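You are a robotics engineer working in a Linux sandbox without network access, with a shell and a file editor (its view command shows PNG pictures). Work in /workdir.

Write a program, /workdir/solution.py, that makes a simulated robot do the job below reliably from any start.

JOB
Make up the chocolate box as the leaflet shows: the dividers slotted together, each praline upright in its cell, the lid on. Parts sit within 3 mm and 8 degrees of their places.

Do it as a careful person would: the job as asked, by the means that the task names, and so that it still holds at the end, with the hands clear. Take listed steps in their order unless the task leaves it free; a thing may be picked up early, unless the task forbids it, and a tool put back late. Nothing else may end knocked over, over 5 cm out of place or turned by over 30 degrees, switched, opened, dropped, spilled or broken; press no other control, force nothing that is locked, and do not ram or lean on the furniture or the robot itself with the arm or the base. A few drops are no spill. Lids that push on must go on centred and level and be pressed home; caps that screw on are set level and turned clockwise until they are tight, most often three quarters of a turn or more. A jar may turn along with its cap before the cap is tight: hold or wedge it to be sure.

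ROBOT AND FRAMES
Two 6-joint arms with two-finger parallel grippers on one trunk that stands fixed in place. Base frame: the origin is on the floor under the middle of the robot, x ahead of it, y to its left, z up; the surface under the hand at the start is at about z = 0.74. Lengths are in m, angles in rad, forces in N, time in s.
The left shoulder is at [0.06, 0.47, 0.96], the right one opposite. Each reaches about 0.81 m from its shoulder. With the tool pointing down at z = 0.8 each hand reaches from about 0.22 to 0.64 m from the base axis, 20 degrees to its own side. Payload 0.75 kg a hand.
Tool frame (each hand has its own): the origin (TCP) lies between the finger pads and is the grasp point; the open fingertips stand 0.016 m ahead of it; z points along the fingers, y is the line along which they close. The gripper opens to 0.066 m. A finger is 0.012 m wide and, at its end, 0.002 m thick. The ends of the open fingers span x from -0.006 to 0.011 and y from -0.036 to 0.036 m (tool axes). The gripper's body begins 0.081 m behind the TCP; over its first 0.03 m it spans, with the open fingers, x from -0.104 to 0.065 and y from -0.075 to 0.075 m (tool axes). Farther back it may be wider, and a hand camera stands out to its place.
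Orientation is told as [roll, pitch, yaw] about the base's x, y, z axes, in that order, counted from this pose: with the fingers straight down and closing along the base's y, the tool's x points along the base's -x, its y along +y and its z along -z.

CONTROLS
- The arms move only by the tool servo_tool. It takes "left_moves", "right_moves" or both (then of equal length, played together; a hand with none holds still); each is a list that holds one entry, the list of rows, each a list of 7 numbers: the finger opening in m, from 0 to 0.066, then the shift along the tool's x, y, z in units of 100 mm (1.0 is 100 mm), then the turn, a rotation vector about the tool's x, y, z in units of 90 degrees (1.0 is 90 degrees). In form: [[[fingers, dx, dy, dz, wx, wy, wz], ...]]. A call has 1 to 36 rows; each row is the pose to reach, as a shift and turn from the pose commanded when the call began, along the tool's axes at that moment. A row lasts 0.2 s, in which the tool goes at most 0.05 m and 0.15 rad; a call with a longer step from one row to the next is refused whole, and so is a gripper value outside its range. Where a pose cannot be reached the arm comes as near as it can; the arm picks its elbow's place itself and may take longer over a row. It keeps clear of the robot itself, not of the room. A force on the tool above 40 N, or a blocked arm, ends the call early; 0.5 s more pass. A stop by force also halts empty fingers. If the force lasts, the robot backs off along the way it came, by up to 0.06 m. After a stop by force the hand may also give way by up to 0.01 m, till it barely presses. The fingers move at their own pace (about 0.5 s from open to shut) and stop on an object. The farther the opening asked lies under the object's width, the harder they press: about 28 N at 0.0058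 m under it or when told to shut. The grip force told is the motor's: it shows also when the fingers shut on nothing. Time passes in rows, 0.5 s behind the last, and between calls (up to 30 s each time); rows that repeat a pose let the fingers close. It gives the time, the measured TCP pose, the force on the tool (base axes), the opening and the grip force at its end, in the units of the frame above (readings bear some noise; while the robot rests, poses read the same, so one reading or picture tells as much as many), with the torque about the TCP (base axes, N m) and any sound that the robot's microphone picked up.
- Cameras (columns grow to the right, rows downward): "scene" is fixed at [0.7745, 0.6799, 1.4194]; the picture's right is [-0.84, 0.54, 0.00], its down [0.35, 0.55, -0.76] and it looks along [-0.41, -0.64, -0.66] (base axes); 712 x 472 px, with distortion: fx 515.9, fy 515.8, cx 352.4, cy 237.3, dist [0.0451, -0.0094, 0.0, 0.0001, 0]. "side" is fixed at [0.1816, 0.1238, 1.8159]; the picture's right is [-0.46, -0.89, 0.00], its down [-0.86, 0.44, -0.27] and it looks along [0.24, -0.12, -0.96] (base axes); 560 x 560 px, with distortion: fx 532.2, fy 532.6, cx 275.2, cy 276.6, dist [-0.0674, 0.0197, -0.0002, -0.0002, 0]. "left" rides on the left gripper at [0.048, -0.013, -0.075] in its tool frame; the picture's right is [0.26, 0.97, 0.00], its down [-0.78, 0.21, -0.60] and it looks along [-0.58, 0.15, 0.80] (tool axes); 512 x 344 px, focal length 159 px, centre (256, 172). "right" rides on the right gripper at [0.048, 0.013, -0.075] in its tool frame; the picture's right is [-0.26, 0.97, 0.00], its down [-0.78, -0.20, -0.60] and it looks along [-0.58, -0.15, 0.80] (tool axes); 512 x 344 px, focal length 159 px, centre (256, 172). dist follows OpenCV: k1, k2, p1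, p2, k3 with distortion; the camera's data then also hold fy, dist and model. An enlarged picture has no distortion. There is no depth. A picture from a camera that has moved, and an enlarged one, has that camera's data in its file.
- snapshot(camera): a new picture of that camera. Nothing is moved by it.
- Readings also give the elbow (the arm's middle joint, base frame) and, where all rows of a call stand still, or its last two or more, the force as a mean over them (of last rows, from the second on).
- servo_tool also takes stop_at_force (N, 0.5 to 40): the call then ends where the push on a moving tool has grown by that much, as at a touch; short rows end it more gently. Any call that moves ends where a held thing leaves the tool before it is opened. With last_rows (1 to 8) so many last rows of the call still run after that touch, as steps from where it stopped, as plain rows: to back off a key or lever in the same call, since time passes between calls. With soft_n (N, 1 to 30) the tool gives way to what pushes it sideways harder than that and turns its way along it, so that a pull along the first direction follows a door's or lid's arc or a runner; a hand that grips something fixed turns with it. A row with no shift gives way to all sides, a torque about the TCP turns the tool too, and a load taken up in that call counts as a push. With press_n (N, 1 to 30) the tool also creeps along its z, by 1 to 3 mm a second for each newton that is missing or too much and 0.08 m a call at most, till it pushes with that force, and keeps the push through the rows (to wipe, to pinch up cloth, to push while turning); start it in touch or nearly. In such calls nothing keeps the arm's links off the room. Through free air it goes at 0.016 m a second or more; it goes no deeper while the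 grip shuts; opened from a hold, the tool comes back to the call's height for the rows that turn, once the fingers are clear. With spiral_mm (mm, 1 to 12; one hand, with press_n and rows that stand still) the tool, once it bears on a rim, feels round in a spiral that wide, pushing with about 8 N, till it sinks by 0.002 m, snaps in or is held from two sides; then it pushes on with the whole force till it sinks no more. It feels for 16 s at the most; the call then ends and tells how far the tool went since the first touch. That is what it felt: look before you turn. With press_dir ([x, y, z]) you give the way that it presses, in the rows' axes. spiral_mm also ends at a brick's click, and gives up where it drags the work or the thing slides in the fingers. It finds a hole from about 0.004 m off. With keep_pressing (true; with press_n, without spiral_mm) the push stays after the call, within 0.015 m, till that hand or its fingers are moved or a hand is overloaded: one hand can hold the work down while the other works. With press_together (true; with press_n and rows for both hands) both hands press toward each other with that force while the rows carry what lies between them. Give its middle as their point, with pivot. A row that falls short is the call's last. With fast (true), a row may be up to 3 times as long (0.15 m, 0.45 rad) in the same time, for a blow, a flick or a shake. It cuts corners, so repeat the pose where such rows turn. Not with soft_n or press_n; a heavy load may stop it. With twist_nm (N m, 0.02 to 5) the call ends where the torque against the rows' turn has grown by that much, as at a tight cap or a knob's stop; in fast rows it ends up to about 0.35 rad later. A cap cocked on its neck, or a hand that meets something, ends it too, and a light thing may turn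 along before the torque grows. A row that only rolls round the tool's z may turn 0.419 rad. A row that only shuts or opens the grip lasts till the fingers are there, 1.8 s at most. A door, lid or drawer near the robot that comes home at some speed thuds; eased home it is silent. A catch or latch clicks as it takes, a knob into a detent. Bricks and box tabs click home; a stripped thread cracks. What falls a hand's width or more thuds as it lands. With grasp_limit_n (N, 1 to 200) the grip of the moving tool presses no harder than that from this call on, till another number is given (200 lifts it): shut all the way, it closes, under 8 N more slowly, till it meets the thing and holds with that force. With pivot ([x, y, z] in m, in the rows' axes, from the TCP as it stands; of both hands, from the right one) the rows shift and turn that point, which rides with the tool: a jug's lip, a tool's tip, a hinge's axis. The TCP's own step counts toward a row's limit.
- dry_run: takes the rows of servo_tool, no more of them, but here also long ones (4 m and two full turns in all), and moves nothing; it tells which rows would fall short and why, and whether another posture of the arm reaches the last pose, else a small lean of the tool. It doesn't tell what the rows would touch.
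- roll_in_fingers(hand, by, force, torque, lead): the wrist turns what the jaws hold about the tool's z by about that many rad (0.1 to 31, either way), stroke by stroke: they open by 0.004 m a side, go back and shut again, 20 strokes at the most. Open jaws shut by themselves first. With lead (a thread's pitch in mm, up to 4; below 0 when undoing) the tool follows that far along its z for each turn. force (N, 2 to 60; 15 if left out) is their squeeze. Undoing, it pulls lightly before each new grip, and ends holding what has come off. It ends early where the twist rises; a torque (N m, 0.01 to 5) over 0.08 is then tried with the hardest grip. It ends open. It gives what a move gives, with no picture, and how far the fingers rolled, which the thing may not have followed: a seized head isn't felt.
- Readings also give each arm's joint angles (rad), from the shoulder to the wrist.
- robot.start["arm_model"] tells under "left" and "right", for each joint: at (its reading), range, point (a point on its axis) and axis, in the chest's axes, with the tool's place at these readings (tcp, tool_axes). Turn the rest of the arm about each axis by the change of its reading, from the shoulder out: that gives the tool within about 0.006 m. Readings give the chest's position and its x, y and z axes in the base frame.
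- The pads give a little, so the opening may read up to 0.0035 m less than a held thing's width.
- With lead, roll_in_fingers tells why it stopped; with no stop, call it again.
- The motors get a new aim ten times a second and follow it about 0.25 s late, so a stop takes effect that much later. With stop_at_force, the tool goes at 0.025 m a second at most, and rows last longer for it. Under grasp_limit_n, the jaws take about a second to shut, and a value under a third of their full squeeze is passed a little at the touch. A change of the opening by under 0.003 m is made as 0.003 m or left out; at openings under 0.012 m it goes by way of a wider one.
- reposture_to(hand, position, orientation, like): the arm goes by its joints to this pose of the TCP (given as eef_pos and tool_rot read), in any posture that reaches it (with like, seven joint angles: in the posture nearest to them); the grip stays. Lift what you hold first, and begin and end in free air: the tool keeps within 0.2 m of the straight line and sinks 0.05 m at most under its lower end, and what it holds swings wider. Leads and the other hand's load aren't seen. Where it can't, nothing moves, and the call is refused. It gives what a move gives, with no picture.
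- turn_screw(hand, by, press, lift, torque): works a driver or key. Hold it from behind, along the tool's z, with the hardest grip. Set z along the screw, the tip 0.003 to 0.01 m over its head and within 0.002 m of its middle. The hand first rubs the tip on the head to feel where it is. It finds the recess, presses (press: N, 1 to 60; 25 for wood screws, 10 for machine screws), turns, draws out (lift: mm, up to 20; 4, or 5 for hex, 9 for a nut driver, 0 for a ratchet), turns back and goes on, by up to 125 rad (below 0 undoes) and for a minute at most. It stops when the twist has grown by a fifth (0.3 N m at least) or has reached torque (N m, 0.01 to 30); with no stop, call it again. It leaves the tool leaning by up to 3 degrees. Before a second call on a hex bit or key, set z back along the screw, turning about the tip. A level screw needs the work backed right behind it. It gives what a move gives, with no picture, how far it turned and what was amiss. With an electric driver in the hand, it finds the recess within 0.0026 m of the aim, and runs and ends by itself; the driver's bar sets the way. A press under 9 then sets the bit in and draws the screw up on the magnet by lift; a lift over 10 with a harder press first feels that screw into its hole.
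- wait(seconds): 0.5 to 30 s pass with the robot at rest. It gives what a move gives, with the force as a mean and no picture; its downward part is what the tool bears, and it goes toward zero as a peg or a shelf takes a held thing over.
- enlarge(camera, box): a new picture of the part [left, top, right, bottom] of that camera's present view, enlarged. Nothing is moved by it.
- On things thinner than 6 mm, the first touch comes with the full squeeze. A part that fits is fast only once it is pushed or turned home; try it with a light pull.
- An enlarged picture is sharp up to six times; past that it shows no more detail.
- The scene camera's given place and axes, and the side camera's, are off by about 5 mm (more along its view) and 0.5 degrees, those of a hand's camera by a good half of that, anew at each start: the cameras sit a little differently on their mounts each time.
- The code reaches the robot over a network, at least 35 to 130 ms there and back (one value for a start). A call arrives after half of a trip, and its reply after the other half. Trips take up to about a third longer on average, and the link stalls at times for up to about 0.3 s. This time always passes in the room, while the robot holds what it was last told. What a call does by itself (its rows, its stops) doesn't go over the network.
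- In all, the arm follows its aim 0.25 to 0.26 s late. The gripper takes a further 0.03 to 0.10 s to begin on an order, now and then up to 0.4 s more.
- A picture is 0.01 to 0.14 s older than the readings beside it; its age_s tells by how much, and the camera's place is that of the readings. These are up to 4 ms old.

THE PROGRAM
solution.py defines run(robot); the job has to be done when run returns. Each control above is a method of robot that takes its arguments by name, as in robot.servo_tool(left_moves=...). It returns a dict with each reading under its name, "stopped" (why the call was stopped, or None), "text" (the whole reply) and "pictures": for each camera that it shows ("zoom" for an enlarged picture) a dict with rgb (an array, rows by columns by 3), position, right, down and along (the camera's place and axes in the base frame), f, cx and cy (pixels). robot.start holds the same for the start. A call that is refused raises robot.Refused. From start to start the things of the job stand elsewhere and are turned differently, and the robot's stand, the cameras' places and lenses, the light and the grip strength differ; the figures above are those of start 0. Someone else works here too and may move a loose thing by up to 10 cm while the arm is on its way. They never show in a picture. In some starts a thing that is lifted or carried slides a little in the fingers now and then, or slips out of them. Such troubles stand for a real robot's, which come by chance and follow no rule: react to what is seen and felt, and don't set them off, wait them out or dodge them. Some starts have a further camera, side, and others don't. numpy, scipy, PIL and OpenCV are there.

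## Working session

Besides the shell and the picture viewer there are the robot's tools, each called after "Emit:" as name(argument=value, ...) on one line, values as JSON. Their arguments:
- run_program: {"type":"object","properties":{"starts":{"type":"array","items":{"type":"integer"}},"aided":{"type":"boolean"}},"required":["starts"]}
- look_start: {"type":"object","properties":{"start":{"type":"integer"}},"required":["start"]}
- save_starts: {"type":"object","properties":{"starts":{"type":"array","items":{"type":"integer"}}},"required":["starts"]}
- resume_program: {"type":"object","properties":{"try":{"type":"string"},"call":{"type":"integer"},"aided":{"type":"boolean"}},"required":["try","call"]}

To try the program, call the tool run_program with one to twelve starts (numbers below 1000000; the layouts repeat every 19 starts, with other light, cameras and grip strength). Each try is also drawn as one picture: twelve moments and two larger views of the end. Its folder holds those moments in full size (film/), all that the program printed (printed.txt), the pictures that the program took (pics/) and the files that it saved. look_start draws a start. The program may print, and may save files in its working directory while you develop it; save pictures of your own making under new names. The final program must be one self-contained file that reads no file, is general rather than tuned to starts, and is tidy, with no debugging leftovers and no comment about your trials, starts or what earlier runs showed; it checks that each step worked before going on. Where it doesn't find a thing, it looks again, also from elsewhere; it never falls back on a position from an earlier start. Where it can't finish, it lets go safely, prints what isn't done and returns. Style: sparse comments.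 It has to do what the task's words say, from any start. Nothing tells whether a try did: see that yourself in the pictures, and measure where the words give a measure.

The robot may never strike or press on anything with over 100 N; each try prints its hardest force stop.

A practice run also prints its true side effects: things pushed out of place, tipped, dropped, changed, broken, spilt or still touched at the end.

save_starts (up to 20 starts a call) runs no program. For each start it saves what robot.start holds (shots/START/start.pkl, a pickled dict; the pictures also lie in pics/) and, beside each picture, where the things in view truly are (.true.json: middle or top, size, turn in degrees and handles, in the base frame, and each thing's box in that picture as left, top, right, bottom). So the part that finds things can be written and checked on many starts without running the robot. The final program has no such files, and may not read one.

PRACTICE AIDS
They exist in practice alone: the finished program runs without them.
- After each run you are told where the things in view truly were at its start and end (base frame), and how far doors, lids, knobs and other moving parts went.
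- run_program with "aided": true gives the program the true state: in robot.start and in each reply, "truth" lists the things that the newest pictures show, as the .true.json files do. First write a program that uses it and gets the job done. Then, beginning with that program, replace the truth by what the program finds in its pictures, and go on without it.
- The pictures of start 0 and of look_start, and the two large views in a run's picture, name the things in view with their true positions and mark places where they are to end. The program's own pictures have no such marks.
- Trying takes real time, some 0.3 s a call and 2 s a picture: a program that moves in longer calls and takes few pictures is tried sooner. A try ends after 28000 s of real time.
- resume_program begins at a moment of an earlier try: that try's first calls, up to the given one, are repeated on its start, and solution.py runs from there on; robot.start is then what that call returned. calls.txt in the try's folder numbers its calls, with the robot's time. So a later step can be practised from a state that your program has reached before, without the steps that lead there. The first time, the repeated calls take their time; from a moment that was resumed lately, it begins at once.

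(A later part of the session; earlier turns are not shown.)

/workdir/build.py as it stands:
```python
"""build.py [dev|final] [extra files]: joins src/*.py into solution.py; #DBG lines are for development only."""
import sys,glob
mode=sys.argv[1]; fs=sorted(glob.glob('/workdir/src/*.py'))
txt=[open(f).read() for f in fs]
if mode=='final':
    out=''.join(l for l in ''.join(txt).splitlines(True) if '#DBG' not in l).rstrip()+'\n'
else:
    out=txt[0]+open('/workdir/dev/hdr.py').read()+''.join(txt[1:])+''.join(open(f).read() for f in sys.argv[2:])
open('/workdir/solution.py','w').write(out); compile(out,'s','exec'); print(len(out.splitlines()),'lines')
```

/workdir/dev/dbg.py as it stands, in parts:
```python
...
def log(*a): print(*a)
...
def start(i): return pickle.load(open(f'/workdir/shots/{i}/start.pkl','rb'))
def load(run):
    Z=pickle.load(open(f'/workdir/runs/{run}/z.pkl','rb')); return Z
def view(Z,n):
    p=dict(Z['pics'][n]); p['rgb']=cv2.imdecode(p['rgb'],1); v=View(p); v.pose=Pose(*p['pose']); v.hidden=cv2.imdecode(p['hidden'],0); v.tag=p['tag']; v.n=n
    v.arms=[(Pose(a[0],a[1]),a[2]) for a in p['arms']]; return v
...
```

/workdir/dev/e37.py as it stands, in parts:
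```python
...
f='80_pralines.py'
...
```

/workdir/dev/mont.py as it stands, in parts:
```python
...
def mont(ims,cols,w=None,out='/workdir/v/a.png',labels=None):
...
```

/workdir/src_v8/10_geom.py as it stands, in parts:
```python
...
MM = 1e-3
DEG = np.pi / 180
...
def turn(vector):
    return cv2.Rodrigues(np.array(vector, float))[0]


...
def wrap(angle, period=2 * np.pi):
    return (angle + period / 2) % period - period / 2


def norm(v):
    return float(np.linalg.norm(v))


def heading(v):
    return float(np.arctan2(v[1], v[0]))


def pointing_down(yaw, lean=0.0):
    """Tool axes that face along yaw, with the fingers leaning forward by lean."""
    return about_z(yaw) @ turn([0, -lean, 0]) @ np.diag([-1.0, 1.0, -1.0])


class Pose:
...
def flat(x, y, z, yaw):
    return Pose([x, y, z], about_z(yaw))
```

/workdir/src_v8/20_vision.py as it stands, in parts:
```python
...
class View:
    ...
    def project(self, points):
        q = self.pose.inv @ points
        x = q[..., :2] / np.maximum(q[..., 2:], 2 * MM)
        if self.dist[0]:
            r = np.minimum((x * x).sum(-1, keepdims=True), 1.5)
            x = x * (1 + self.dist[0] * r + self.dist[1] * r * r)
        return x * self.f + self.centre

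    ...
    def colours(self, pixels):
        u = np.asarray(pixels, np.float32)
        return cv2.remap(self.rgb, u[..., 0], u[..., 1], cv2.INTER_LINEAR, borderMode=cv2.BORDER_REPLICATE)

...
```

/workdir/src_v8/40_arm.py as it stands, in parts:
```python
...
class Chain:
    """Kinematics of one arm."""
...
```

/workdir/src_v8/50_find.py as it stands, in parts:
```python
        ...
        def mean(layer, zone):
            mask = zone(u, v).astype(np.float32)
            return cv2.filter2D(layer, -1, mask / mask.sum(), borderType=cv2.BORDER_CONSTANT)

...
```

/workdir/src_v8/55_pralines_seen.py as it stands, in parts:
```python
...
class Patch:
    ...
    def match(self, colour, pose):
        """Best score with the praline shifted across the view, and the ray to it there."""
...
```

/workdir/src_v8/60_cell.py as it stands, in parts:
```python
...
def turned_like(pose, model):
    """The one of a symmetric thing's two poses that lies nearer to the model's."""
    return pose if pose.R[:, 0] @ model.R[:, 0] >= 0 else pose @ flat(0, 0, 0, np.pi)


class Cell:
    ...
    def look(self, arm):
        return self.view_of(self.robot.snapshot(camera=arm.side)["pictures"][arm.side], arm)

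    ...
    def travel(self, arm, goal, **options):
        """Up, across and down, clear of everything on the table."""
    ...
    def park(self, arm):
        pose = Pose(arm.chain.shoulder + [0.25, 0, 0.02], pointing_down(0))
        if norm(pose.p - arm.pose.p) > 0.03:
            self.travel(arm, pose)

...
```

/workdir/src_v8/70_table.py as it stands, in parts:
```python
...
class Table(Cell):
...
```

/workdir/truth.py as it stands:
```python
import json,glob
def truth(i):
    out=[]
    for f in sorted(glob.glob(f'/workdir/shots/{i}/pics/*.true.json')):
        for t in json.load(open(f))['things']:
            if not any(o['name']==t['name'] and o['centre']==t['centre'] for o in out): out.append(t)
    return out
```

View /workdir/v/z1.png

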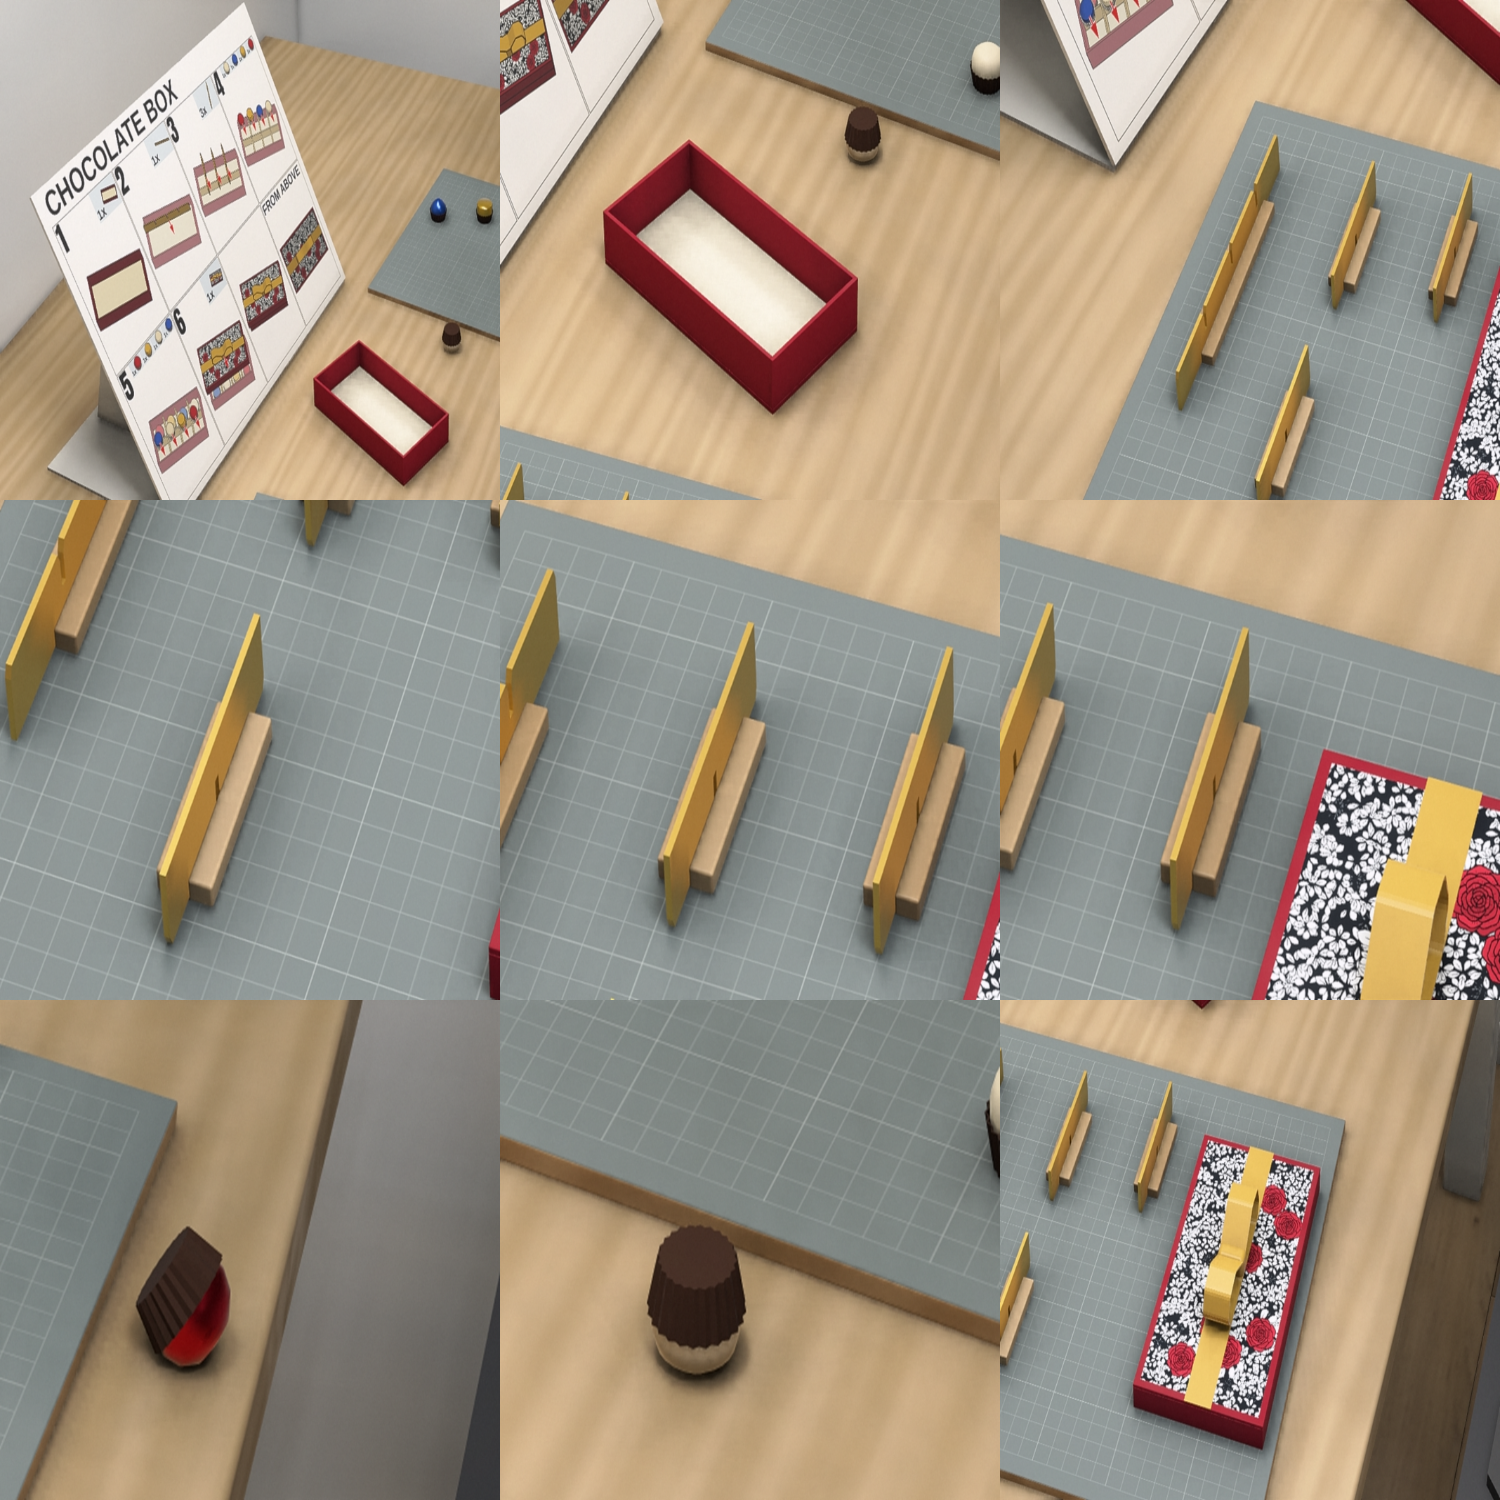

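```bash
cd /workdir && ls runs/003*/pics runs/004*/pics 2>/dev/null | head -30; ls -d runs/00[3-6]*; cat dev/mont.py; cat > /workdir/dev/x20.py <<'EOF'

def run(robot):
    table = Table(robot)
    for arm in table.arms: table.park(arm)
    arm=table.left
    table.travel(arm, Pose([0.45,0.15,0.98],pointing_down(-0.3,0.7)))
    v=table.look(arm)
    for x in range(64,448,96):
        for y in (0,64,128):
            robot.enlarge(camera='left',box=[x,y,x+110,y+74])
EOF
python3 build.py dev dev/x20.py
```

```text
runs/003_start2/pics:
000_left.json
000_left.png
000_right.json
000_right.png
000_scene.json
000_scene.png
000_side.json
000_side.png
003_left.json
003_left.png
006_left.json
006_left.png

runs/004_start11/pics:
000_left.json
000_left.png
000_right.json
000_right.png
000_scene.json
000_scene.png
000_side.json
000_side.png
004_left.json
004_left.png
007_left.json
007_left.png
009_left.json
009_left.png
011_left.json
runs/003_start2
runs/004_start11
runs/004_start15
runs/005_start11
runs/006_start15
import cv2,numpy as np
def mont(ims,cols,w=None,out='/workdir/v/a.png',labels=None):
    w=w or ims[0].shape[1]
    ims=[cv2.resize(np.ascontiguousarray(i),(w,int(i.shape[0]*w/i.shape[1])),interpolation=cv2.INTER_AREA if i.shape[1]>w else cv2.INTER_CUBIC) for i in ims]
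    if labels:
        for i,l in zip(ims,labels): cv2.putText(i,str(l),(4,16),0,0.55,(0,255,0),2)
    h=max(i.shape[0] for i in ims); ims=[np.pad(i,((0,h-i.shape[0]),(0,0),(0,0))) for i in ims]
    while len(ims)%cols: ims.append(ims[0]*0)
    cv2.imwrite(out,np.vstack([np.hstack(ims[r:r+cols]) for r in range(0,len(ims),cols)]))
2234 lines
```

Emit:
run_program(starts=[135])

```text
start 135: the program ran to its end; ended at 12 s after 18 calls; force stops 0; side effects: none; picture: runs/038_start135/film.png
truly, at the start (base frame, m): chocolate box middle [0.465, 0.044, 0.755], turned -91.0 degrees; long divider middle [0.55, 0.292, 0.756], turned -90.0 degrees; short divider middle [0.48, 0.372, 0.756], turned -90.0 degrees; short divider middle [0.479, 0.252, 0.756], turned -90.0 degrees; short divider middle [0.414, 0.243, 0.756], turned -90.0 degrees; red praline middle [0.318, -0.335, 0.756], turned 123.0 degrees; gold praline middle [0.449, -0.388, 0.753], turned -113.0 degrees; blue praline middle [0.52, -0.281, 0.757], turned -40.0 degrees; white praline middle [0.332, -0.274, 0.756], turned 103.0 degrees; blue praline middle [0.396, -0.355, 0.757], turned -33.0 degrees; white praline middle [0.313, -0.232, 0.756], turned -174.0 degrees; gold praline middle [0.435, -0.196, 0.756], turned -34.0 degrees; red praline middle [0.586, -0.277, 0.756], turned 94.0 degrees; chocolate box lid middle [0.312, 0.249, 0.764], turned 93.0 degrees; chocolate box parts board middle [0.448, -0.24, 0.743], turned -90.0 degrees; chocolate box parts board middle [0.435, 0.313, 0.746], turned -90.0 degrees
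truly, at the end (base frame, m): chocolate box middle [0.465, 0.044, 0.755], turned -91.0 degrees; long divider middle [0.55, 0.292, 0.756], turned -90.0 degrees; short divider middle [0.48, 0.372, 0.756], turned -90.0 degrees; short divider middle [0.479, 0.252, 0.756], turned -90.0 degrees; short divider middle [0.414, 0.243, 0.756], turned -90.0 degrees; red praline middle [0.318, -0.335, 0.756], turned 123.0 degrees; gold praline middle [0.449, -0.388, 0.753], turned -113.0 degrees; blue praline middle [0.52, -0.281, 0.757], turned -40.0 degrees; white praline middle [0.332, -0.274, 0.756], turned 103.0 degrees; blue praline middle [0.396, -0.355, 0.757], turned -33.0 degrees; white praline middle [0.313, -0.232, 0.756], turned -174.0 degrees; gold praline middle [0.435, -0.196, 0.756], turned -34.0 degrees; red praline middle [0.586, -0.277, 0.756], turned 94.0 degrees; chocolate box lid middle [0.312, 0.249, 0.764], turned 93.0 degrees; chocolate box parts board middle [0.435, 0.313, 0.746], turned -90.0 degrees; chocolate box leaflet middle [0.722, -0.006, 0.873], turned -91.0 degrees
```

```bash
cd /workdir && python3 build.py dev && ls runs/038_start135/pics/*.png && cd dev && python3 -c "
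from mont import *
import glob
fs=sorted(glob.glob('/workdir/runs/038_start135/pics/*.png'))[4:]
mont([cv2.imread(f) for f in fs],4,w=480,labels=[f[-12:] for f in fs])"
```

```text
2224 lines
runs/038_start135/pics/000_left.png
runs/038_start135/pics/000_right.png
runs/038_start135/pics/000_scene.png
runs/038_start135/pics/000_side.png
runs/038_start135/pics/008_left.png
runs/038_start135/pics/009_zoom.png
runs/038_start135/pics/010_zoom.png
runs/038_start135/pics/011_zoom.png
runs/038_start135/pics/012_zoom.png
runs/038_start135/pics/013_zoom.png
runs/038_start135/pics/014_zoom.png
runs/038_start135/pics/015_zoom.png
runs/038_start135/pics/016_zoom.png
runs/038_start135/pics/017_zoom.png
runs/038_start135/pics/018_zoom.png
runs/038_start135/pics/019_zoom.png
runs/038_start135/pics/020_zoom.png
```

View /workdir/v/a.png

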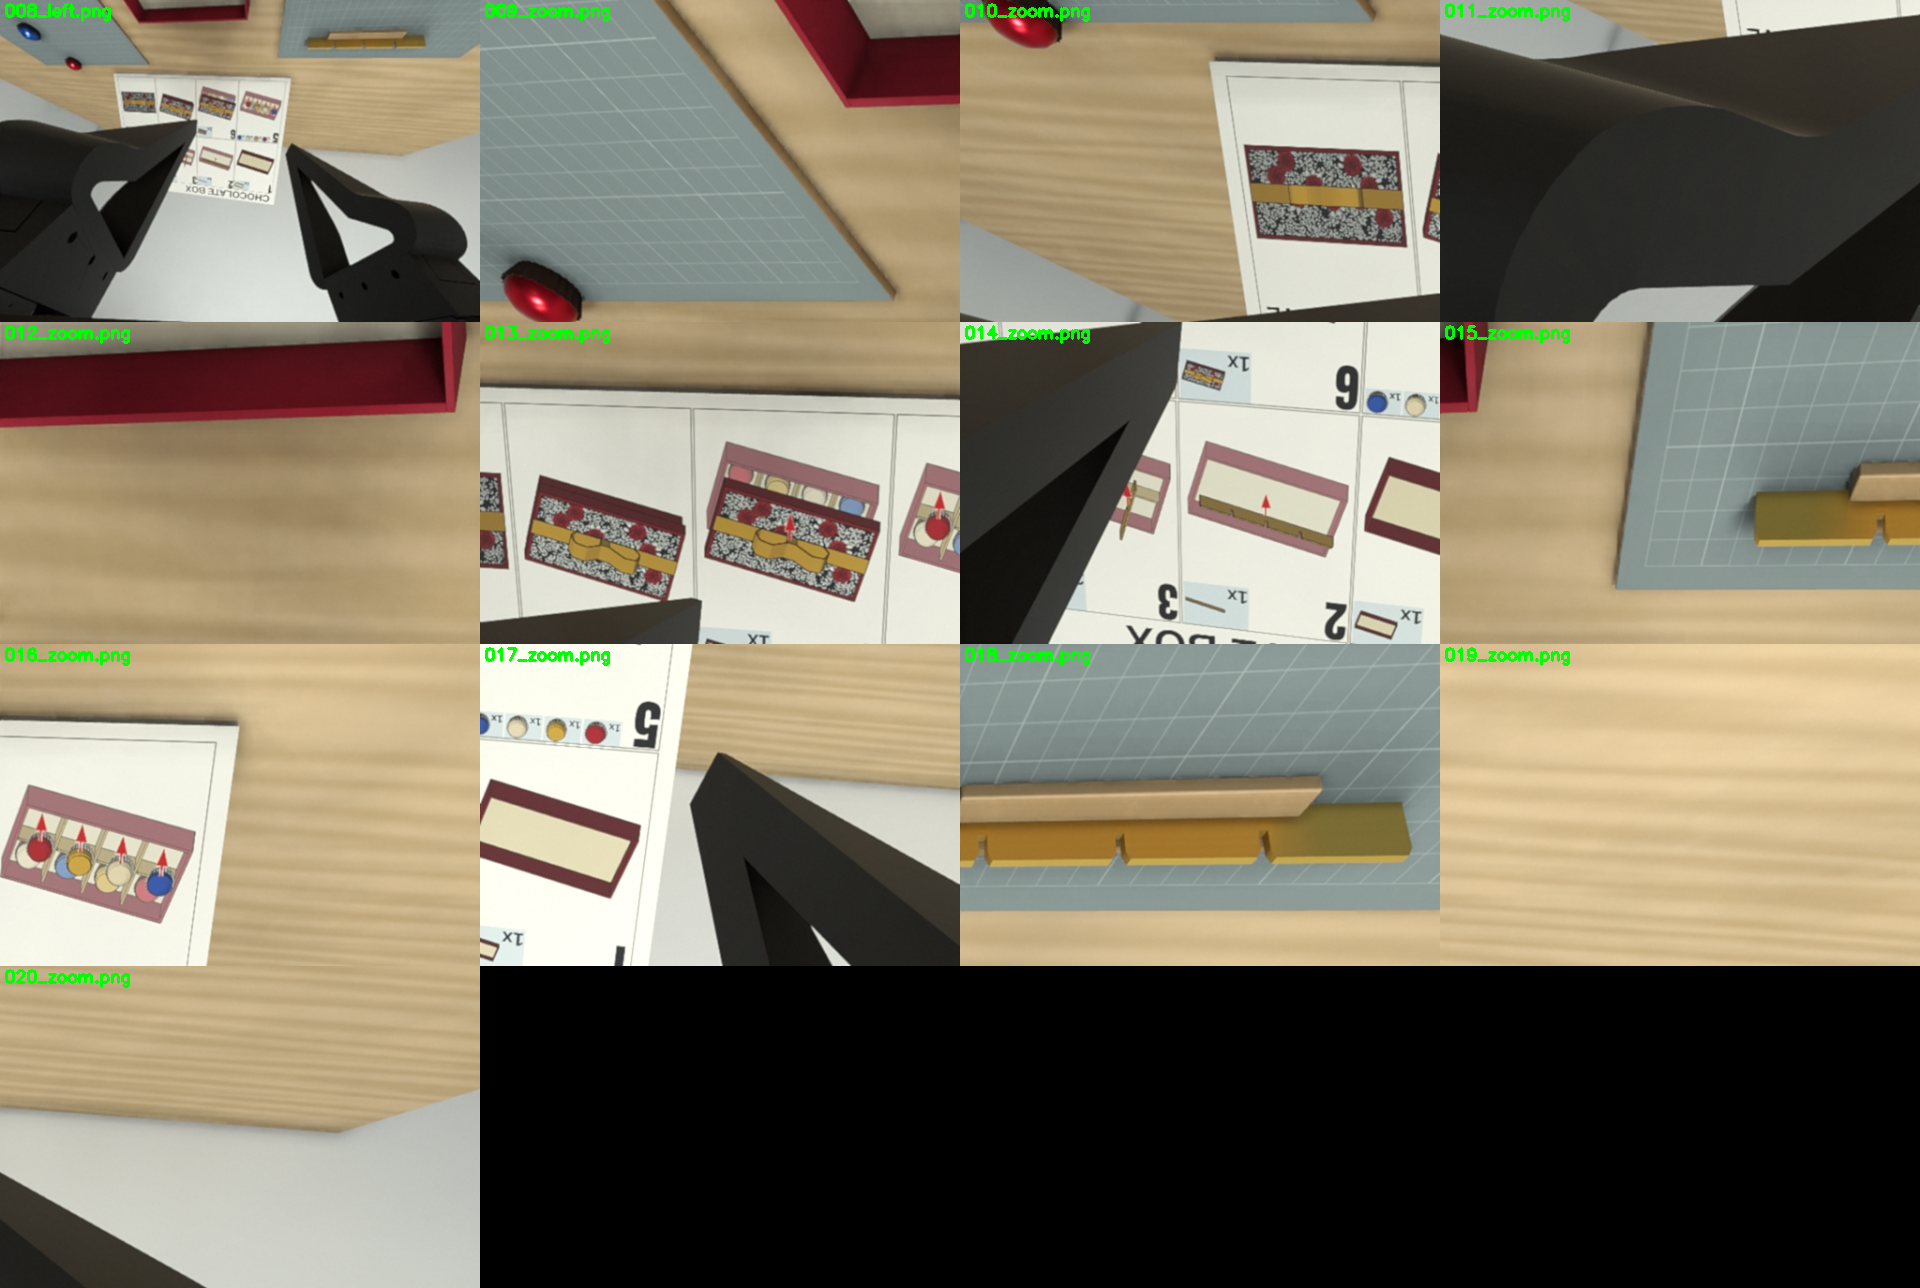

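```bash
cd /workdir/dev && cat > l1.py <<'EOF'
from dbg import *
import re
ims=[];labs=[]
yaws=dict(zip(range(135,147),[93,-86,-29,-174,91,88,91,-91,73,91,-90,72]))
for s in range(135,147):
    Z=load(f'037_start{s}')
    got=0
    for n,p in enumerate(Z['pics']):
        for d in p.get('drawn',[]):
            for name,pp,R in d['items']:
                if name==['LID'] and got<2:
                    got+=1
                    v=view(Z,n); v.pose=Pose(*d['pose']); P=turned_like(Pose(pp,R),flat(0,0,0,yaws[s]*DEG))
                    x,y=np.meshgrid(np.arange(-90,90,.4),np.arange(50,-50,-.4))
                    px=v.project(P@(np.dstack([x,y,14+0*x])*MM)); im=v.colours(px).astype(np.uint8)[...,::-1]
                    ims.append(im); labs.append(f'{s} {n}')
mont(ims,4,labels=labs)
q=Chain(start(0),'left'); print(np.degrees(q.limits))
EOF
python3 l1.py
```

```text
[[-175.  175.]
 [-104.   70.]
 [   2.  178.]
 [-175.  175.]
 [-105.  126.]
 [-175.  175.]]
```

View /workdir/v/a.png

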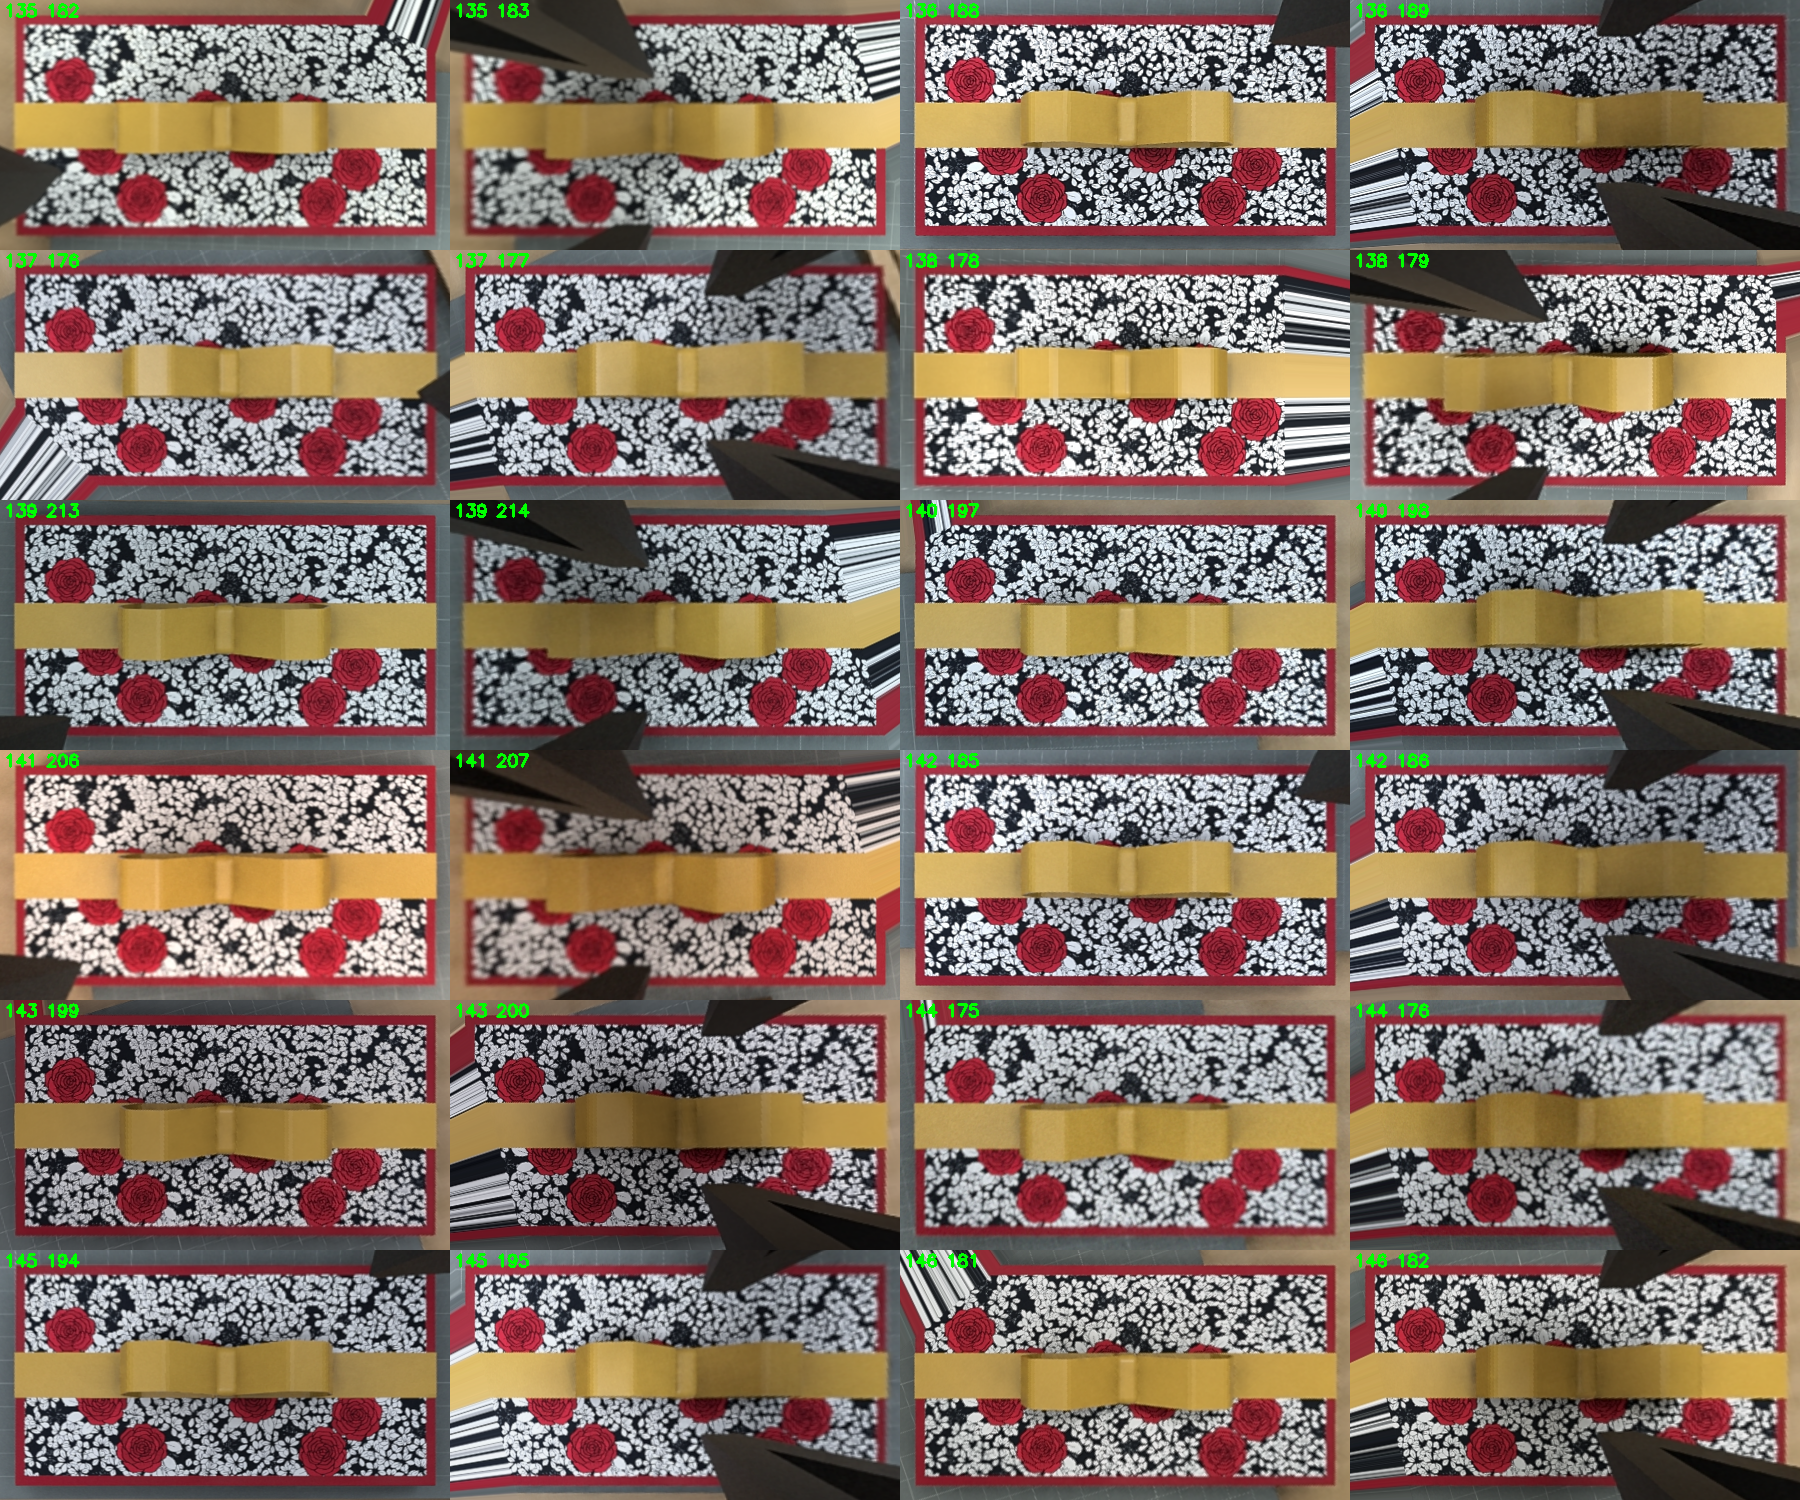

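```bash
cd /workdir/dev && grep -A1 "^cal " ../runs/037_start135/log.txt | head -20; cat > l2.py <<'EOF'
from dbg import *
import re
ims=[];labs=[]
yaws=dict(zip(range(135,147),[-91,157,138,-26,-114,-170,-91,133,158,-126,141,25]))
for s in range(135,147):
    Z=load(f'037_start{s}')
    got=0
    for l in Z['log']:
        m=re.match(r'    (\d+) <\[(.*?)\] \[(.*?)\]>',l)
        if m and got<8:
            got+=1
            if got not in (1,8): continue
            n=int(m[1]); P=Pose(np.array(m[2].split(),float)*MM,turn(np.array(m[3].split(),float)*DEG)); P=turned_like(P,flat(0,0,0,yaws[s]*DEG))
            v=view(Z,n)
            x,y=np.meshgrid(np.arange(-90,90,.4),np.arange(50,-50,-.4))
            px=v.project(P@(np.dstack([x,y,4.4+0*x])*MM)); im=v.colours(px)
            g=np.log(im.mean(-1)+10); g=cv2.GaussianBlur(g,(0,0),1.5)-cv2.GaussianBlur(g,(0,0),8)
            ims.append(np.dstack([np.clip(128+g*6000,0,255)]*3).astype(np.uint8)); labs.append(f'{s} {n}')
mont(ims,4,labels=labs)
EOF
python3 l2.py
```

```text
cal left 0 3 (<[469.1  36.3 737.4] [-0.6  0.1 90.6]>, 0.89)
    4 <[468.9  36.5 739. ] [-1.3  1.3 90.6]> 0.99 490
--
cal left 1 6 (<[464.5  51.3 738.3] [-1.1 -0.4 90.3]>, 0.92)
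    7 <[463.9  51.7 739.9] [ 0.1  0.3 90.4]> 1.0 355
--
cal left 2 9 (<[467.2  47.3 736.1] [-2.4 -0.9 90.3]>, 0.96)
    10 <[465.5  47.6 739.1] [-0.6  0.3 90.5]> 1.0 446
--
cal left 3 11 (<[465.   48.8 739.8] [ 1.6 -0.2 89.9]>, 0.82)
    12 <[464.7  48.8 740.3] [ 0.4 -0.2 89.7]> 0.99 445
--
cal left 4 13 (<[465.2  44.6 738. ] [ 0.8 -1.8 89.7]>, 0.89)
    14 <[464.8  47.3 740.2] [-0.  -0.1 89.6]> 1.0 379
--
cal left 5 15 (<[465.6  46.3 737.3] [-2.5  0.1 89.7]>, 0.98)
    16 <[464.7  47.1 740. ] [-0.2  0.1 89.6]> 1.0 498
--
cal left 6 17 (<[465.4  47.  738.4] [-1.5 -1.  89.6]>, 0.91)
    18 <[464.5  47.5 740.2] [ 0.   0.1 89.7]> 1.0 347
```

View /workdir/v/a.png

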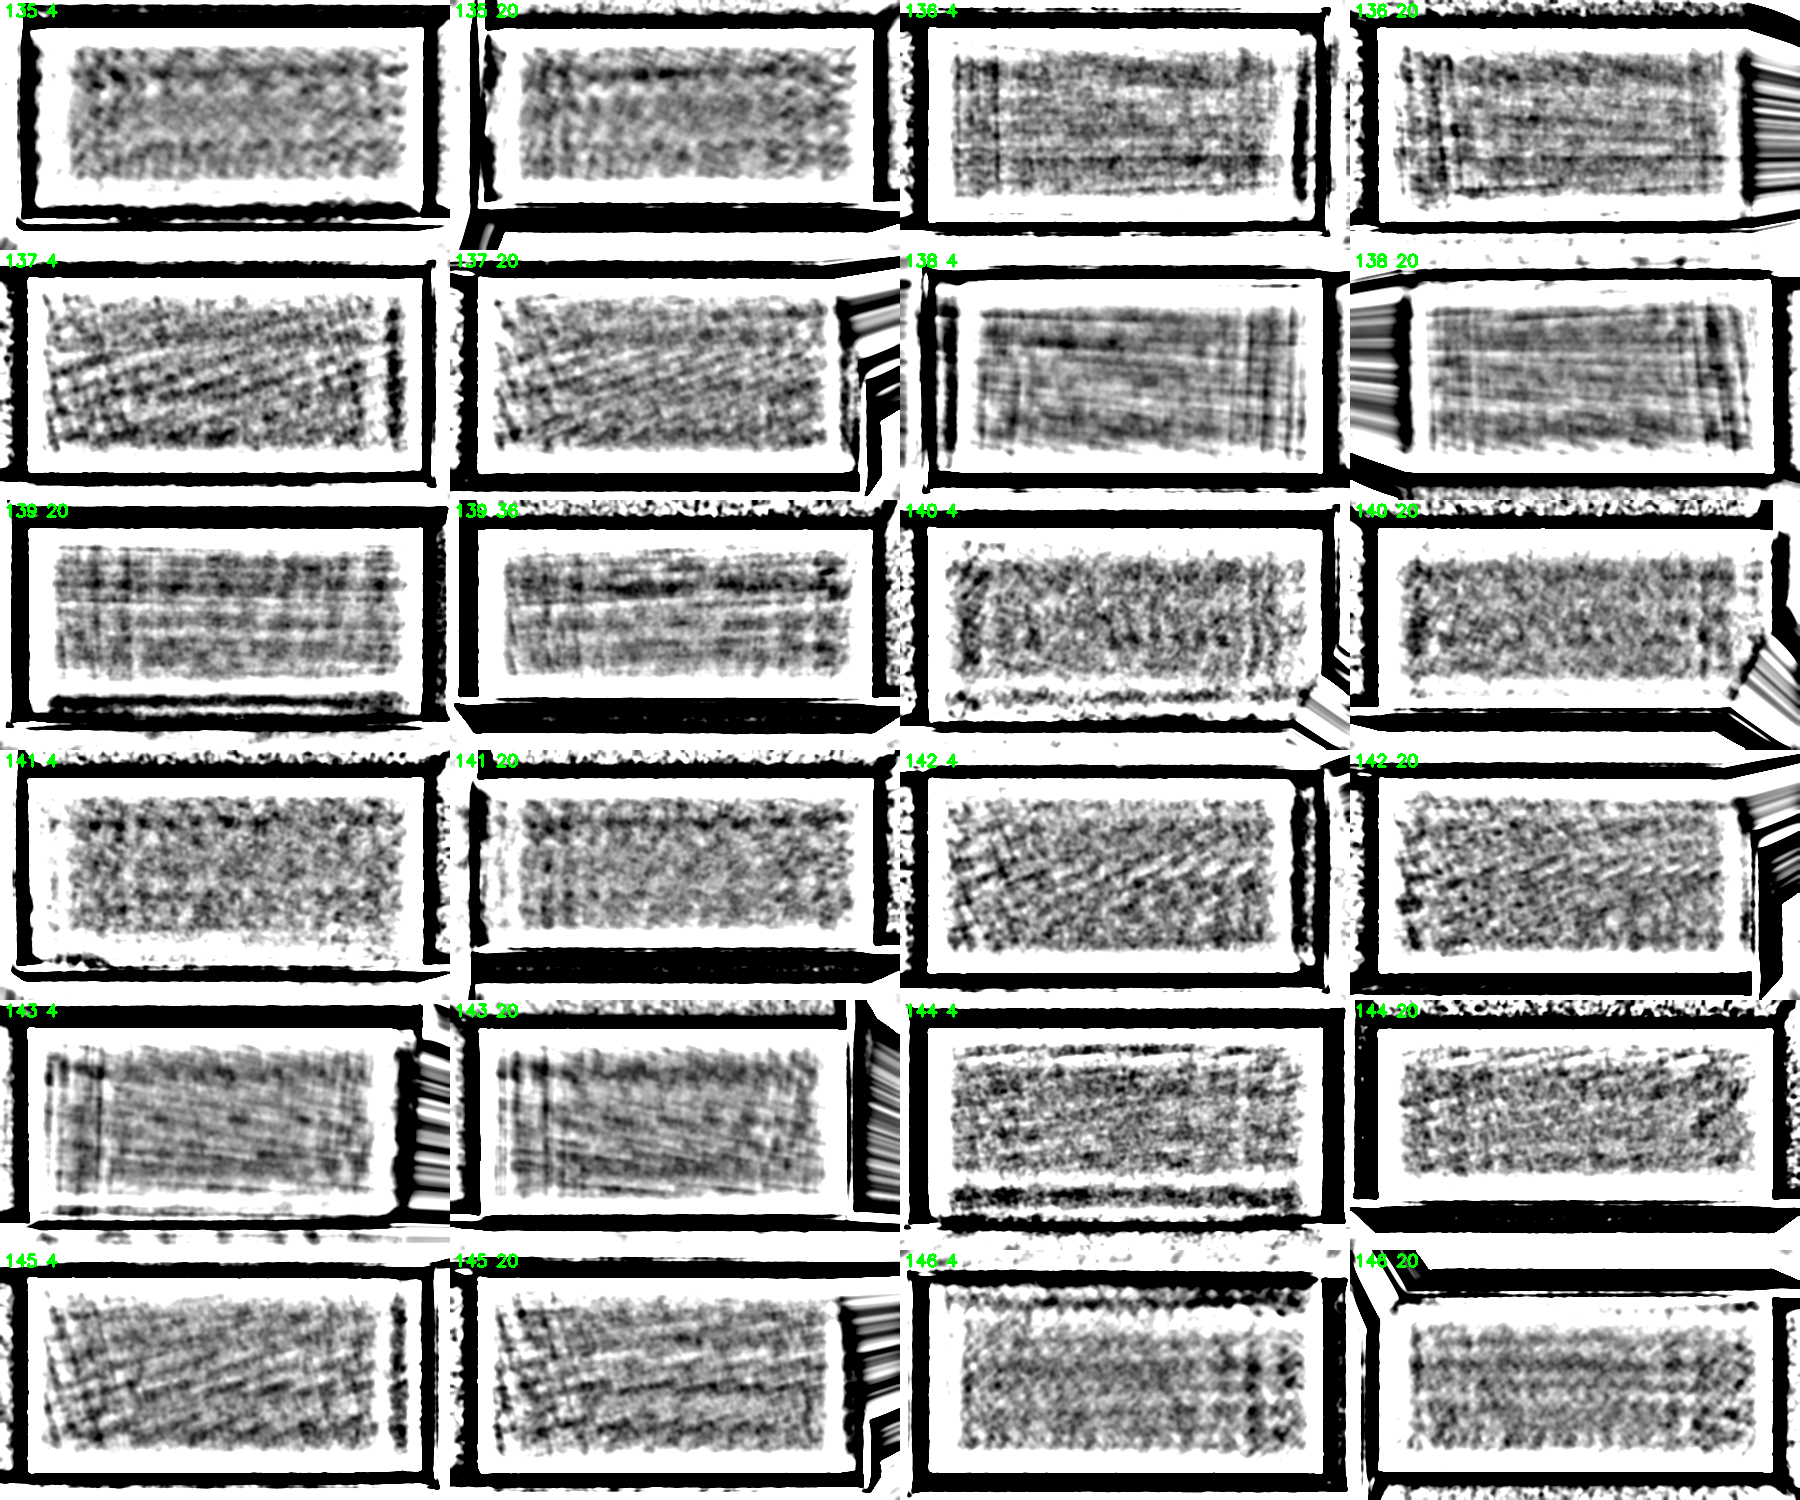

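```bash
cd /workdir/dev && cat ../truth.py; cat > l3.py <<'EOF'
from dbg import *
ch=Chain(start(0),'left')
for i in range(19):
    T=truth(i); T=T.values() if isinstance(T,dict) else T
    b=[t for t in T if t['name']=='chocolate box'][0]; l=[t for t in T if t['name']=='chocolate box lid'][0]
    bd=[t['yaw'] for t in T if 'board' in t['name'] or 'leaflet' in t['name']]
    be=np.degrees(heading(np.array(l['centre'])-ch.shoulder))
    print(i,b['centre'],b['yaw'],'| lid',l['centre'],l['yaw'],l['tilt'],'rel bearing',round(wrap(l['yaw']-be,360)),'dist',round(norm((np.array(l['centre'])-ch.shoulder)[:2]),3),bd)
EOF
python3 l3.py
```

```text
import json,glob
def truth(i):
    out=[]
    for f in sorted(glob.glob(f'/workdir/shots/{i}/pics/*.true.json')):
        for t in json.load(open(f))['things']:
            if not any(o['name']==t['name'] and o['centre']==t['centre'] for o in out): out.append(t)
    return out
0 [0.457, 0.015, 0.755] -112.0 | lid [0.354, 0.351, 0.765] -102.0 0 rel bearing -80 dist 0.317 [-77.0, -102.0]
1 [0.522, 0.037, 0.755] 97.0 | lid [0.424, 0.406, 0.765] -96.0 0 rel bearing -86 dist 0.37 [-89.0, -90.0]
2 [0.465, 0.044, 0.755] -91.0 | lid [0.312, 0.249, 0.764] 93.0 4 rel bearing 134 dist 0.335 [-90.0, -90.0]
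3 [0.515, 0.121, 0.755] 157.0 | lid [0.36, 0.387, 0.765] -86.0 0 rel bearing -71 dist 0.311 [-95.0]
4 [0.498, 0.15, 0.755] 138.0 | lid [0.363, 0.488, 0.765] -29.0 0 rel bearing -32 dist 0.304 [-97.0, -93.0]
5 [0.491, 0.096, 0.755] -26.0 | lid [0.374, 0.418, 0.765] -174.0 0 rel bearing -165 dist 0.318 [-91.0]
6 [0.502, 0.14, 0.755] -114.0 | lid [0.399, 0.379, 0.765] 91.0 0 rel bearing 106 dist 0.351 [-90.0, -90.0]
7 [0.497, 0.159, 0.755] -170.0 | lid [0.323, 0.502, 0.764] 88.0 4 rel bearing 81 dist 0.265 [-87.0, -89.0]
8 [0.507, 0.097, 0.755] -91.0 | lid [0.364, 0.331, 0.765] 91.0 0 rel bearing 116 dist 0.334 [-83.0, -80.0]
9 [0.505, 0.096, 0.755] 133.0 | lid [0.338, 0.328, 0.765] -91.0 0 rel bearing -64 dist 0.312 [-88.0, -91.0]
10 [0.496, 0.033, 0.755] 158.0 | lid [0.359, 0.414, 0.765] 73.0 0 rel bearing 84 dist 0.304 [-89.0, -90.0]
11 [0.428, 0.139, 0.755] -126.0 | lid [0.303, 0.51, 0.765] 91.0 0 rel bearing 82 dist 0.246 [-88.0, -79.0]
12 [0.456, 0.142, 0.755] 141.0 | lid [0.354, 0.393, 0.765] -90.0 0 rel bearing -75 dist 0.304 [-92.0, -90.0]
13 [0.482, 0.147, 0.755] 25.0 | lid [0.383, 0.506, 0.765] 72.0 0 rel bearing 66 dist 0.325 [-91.0, -90.0]
14 [0.506, 0.0, 0.755] 168.0 | lid [0.411, 0.367, 0.765] 84.0 0 rel bearing 100 dist 0.366 [-91.0, -90.0]
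15 [0.475, 0.146, 0.755] -54.0 | lid [0.35, 0.44, 0.765] -90.0 0 rel bearing -84 dist 0.292 [-91.0, -90.0]
16 [0.522, 0.086, 0.755] 147.0 | lid [0.382, 0.475, 0.765] -135.0 0 rel bearing -136 dist 0.322 [-87.0, -99.0]
17 [0.468, 0.045, 0.755] -76.0 | lid [0.373, 0.399, 0.765] 83.0 0 rel bearing 96 dist 0.321 [-93.0, -90.0]
18 [0.489, 0.162, 0.755] 78.0 | lid [0.34, 0.374, 0.765] -101.0 0 rel bearing -82 dist 0.296 [-91.0, -89.0]
```

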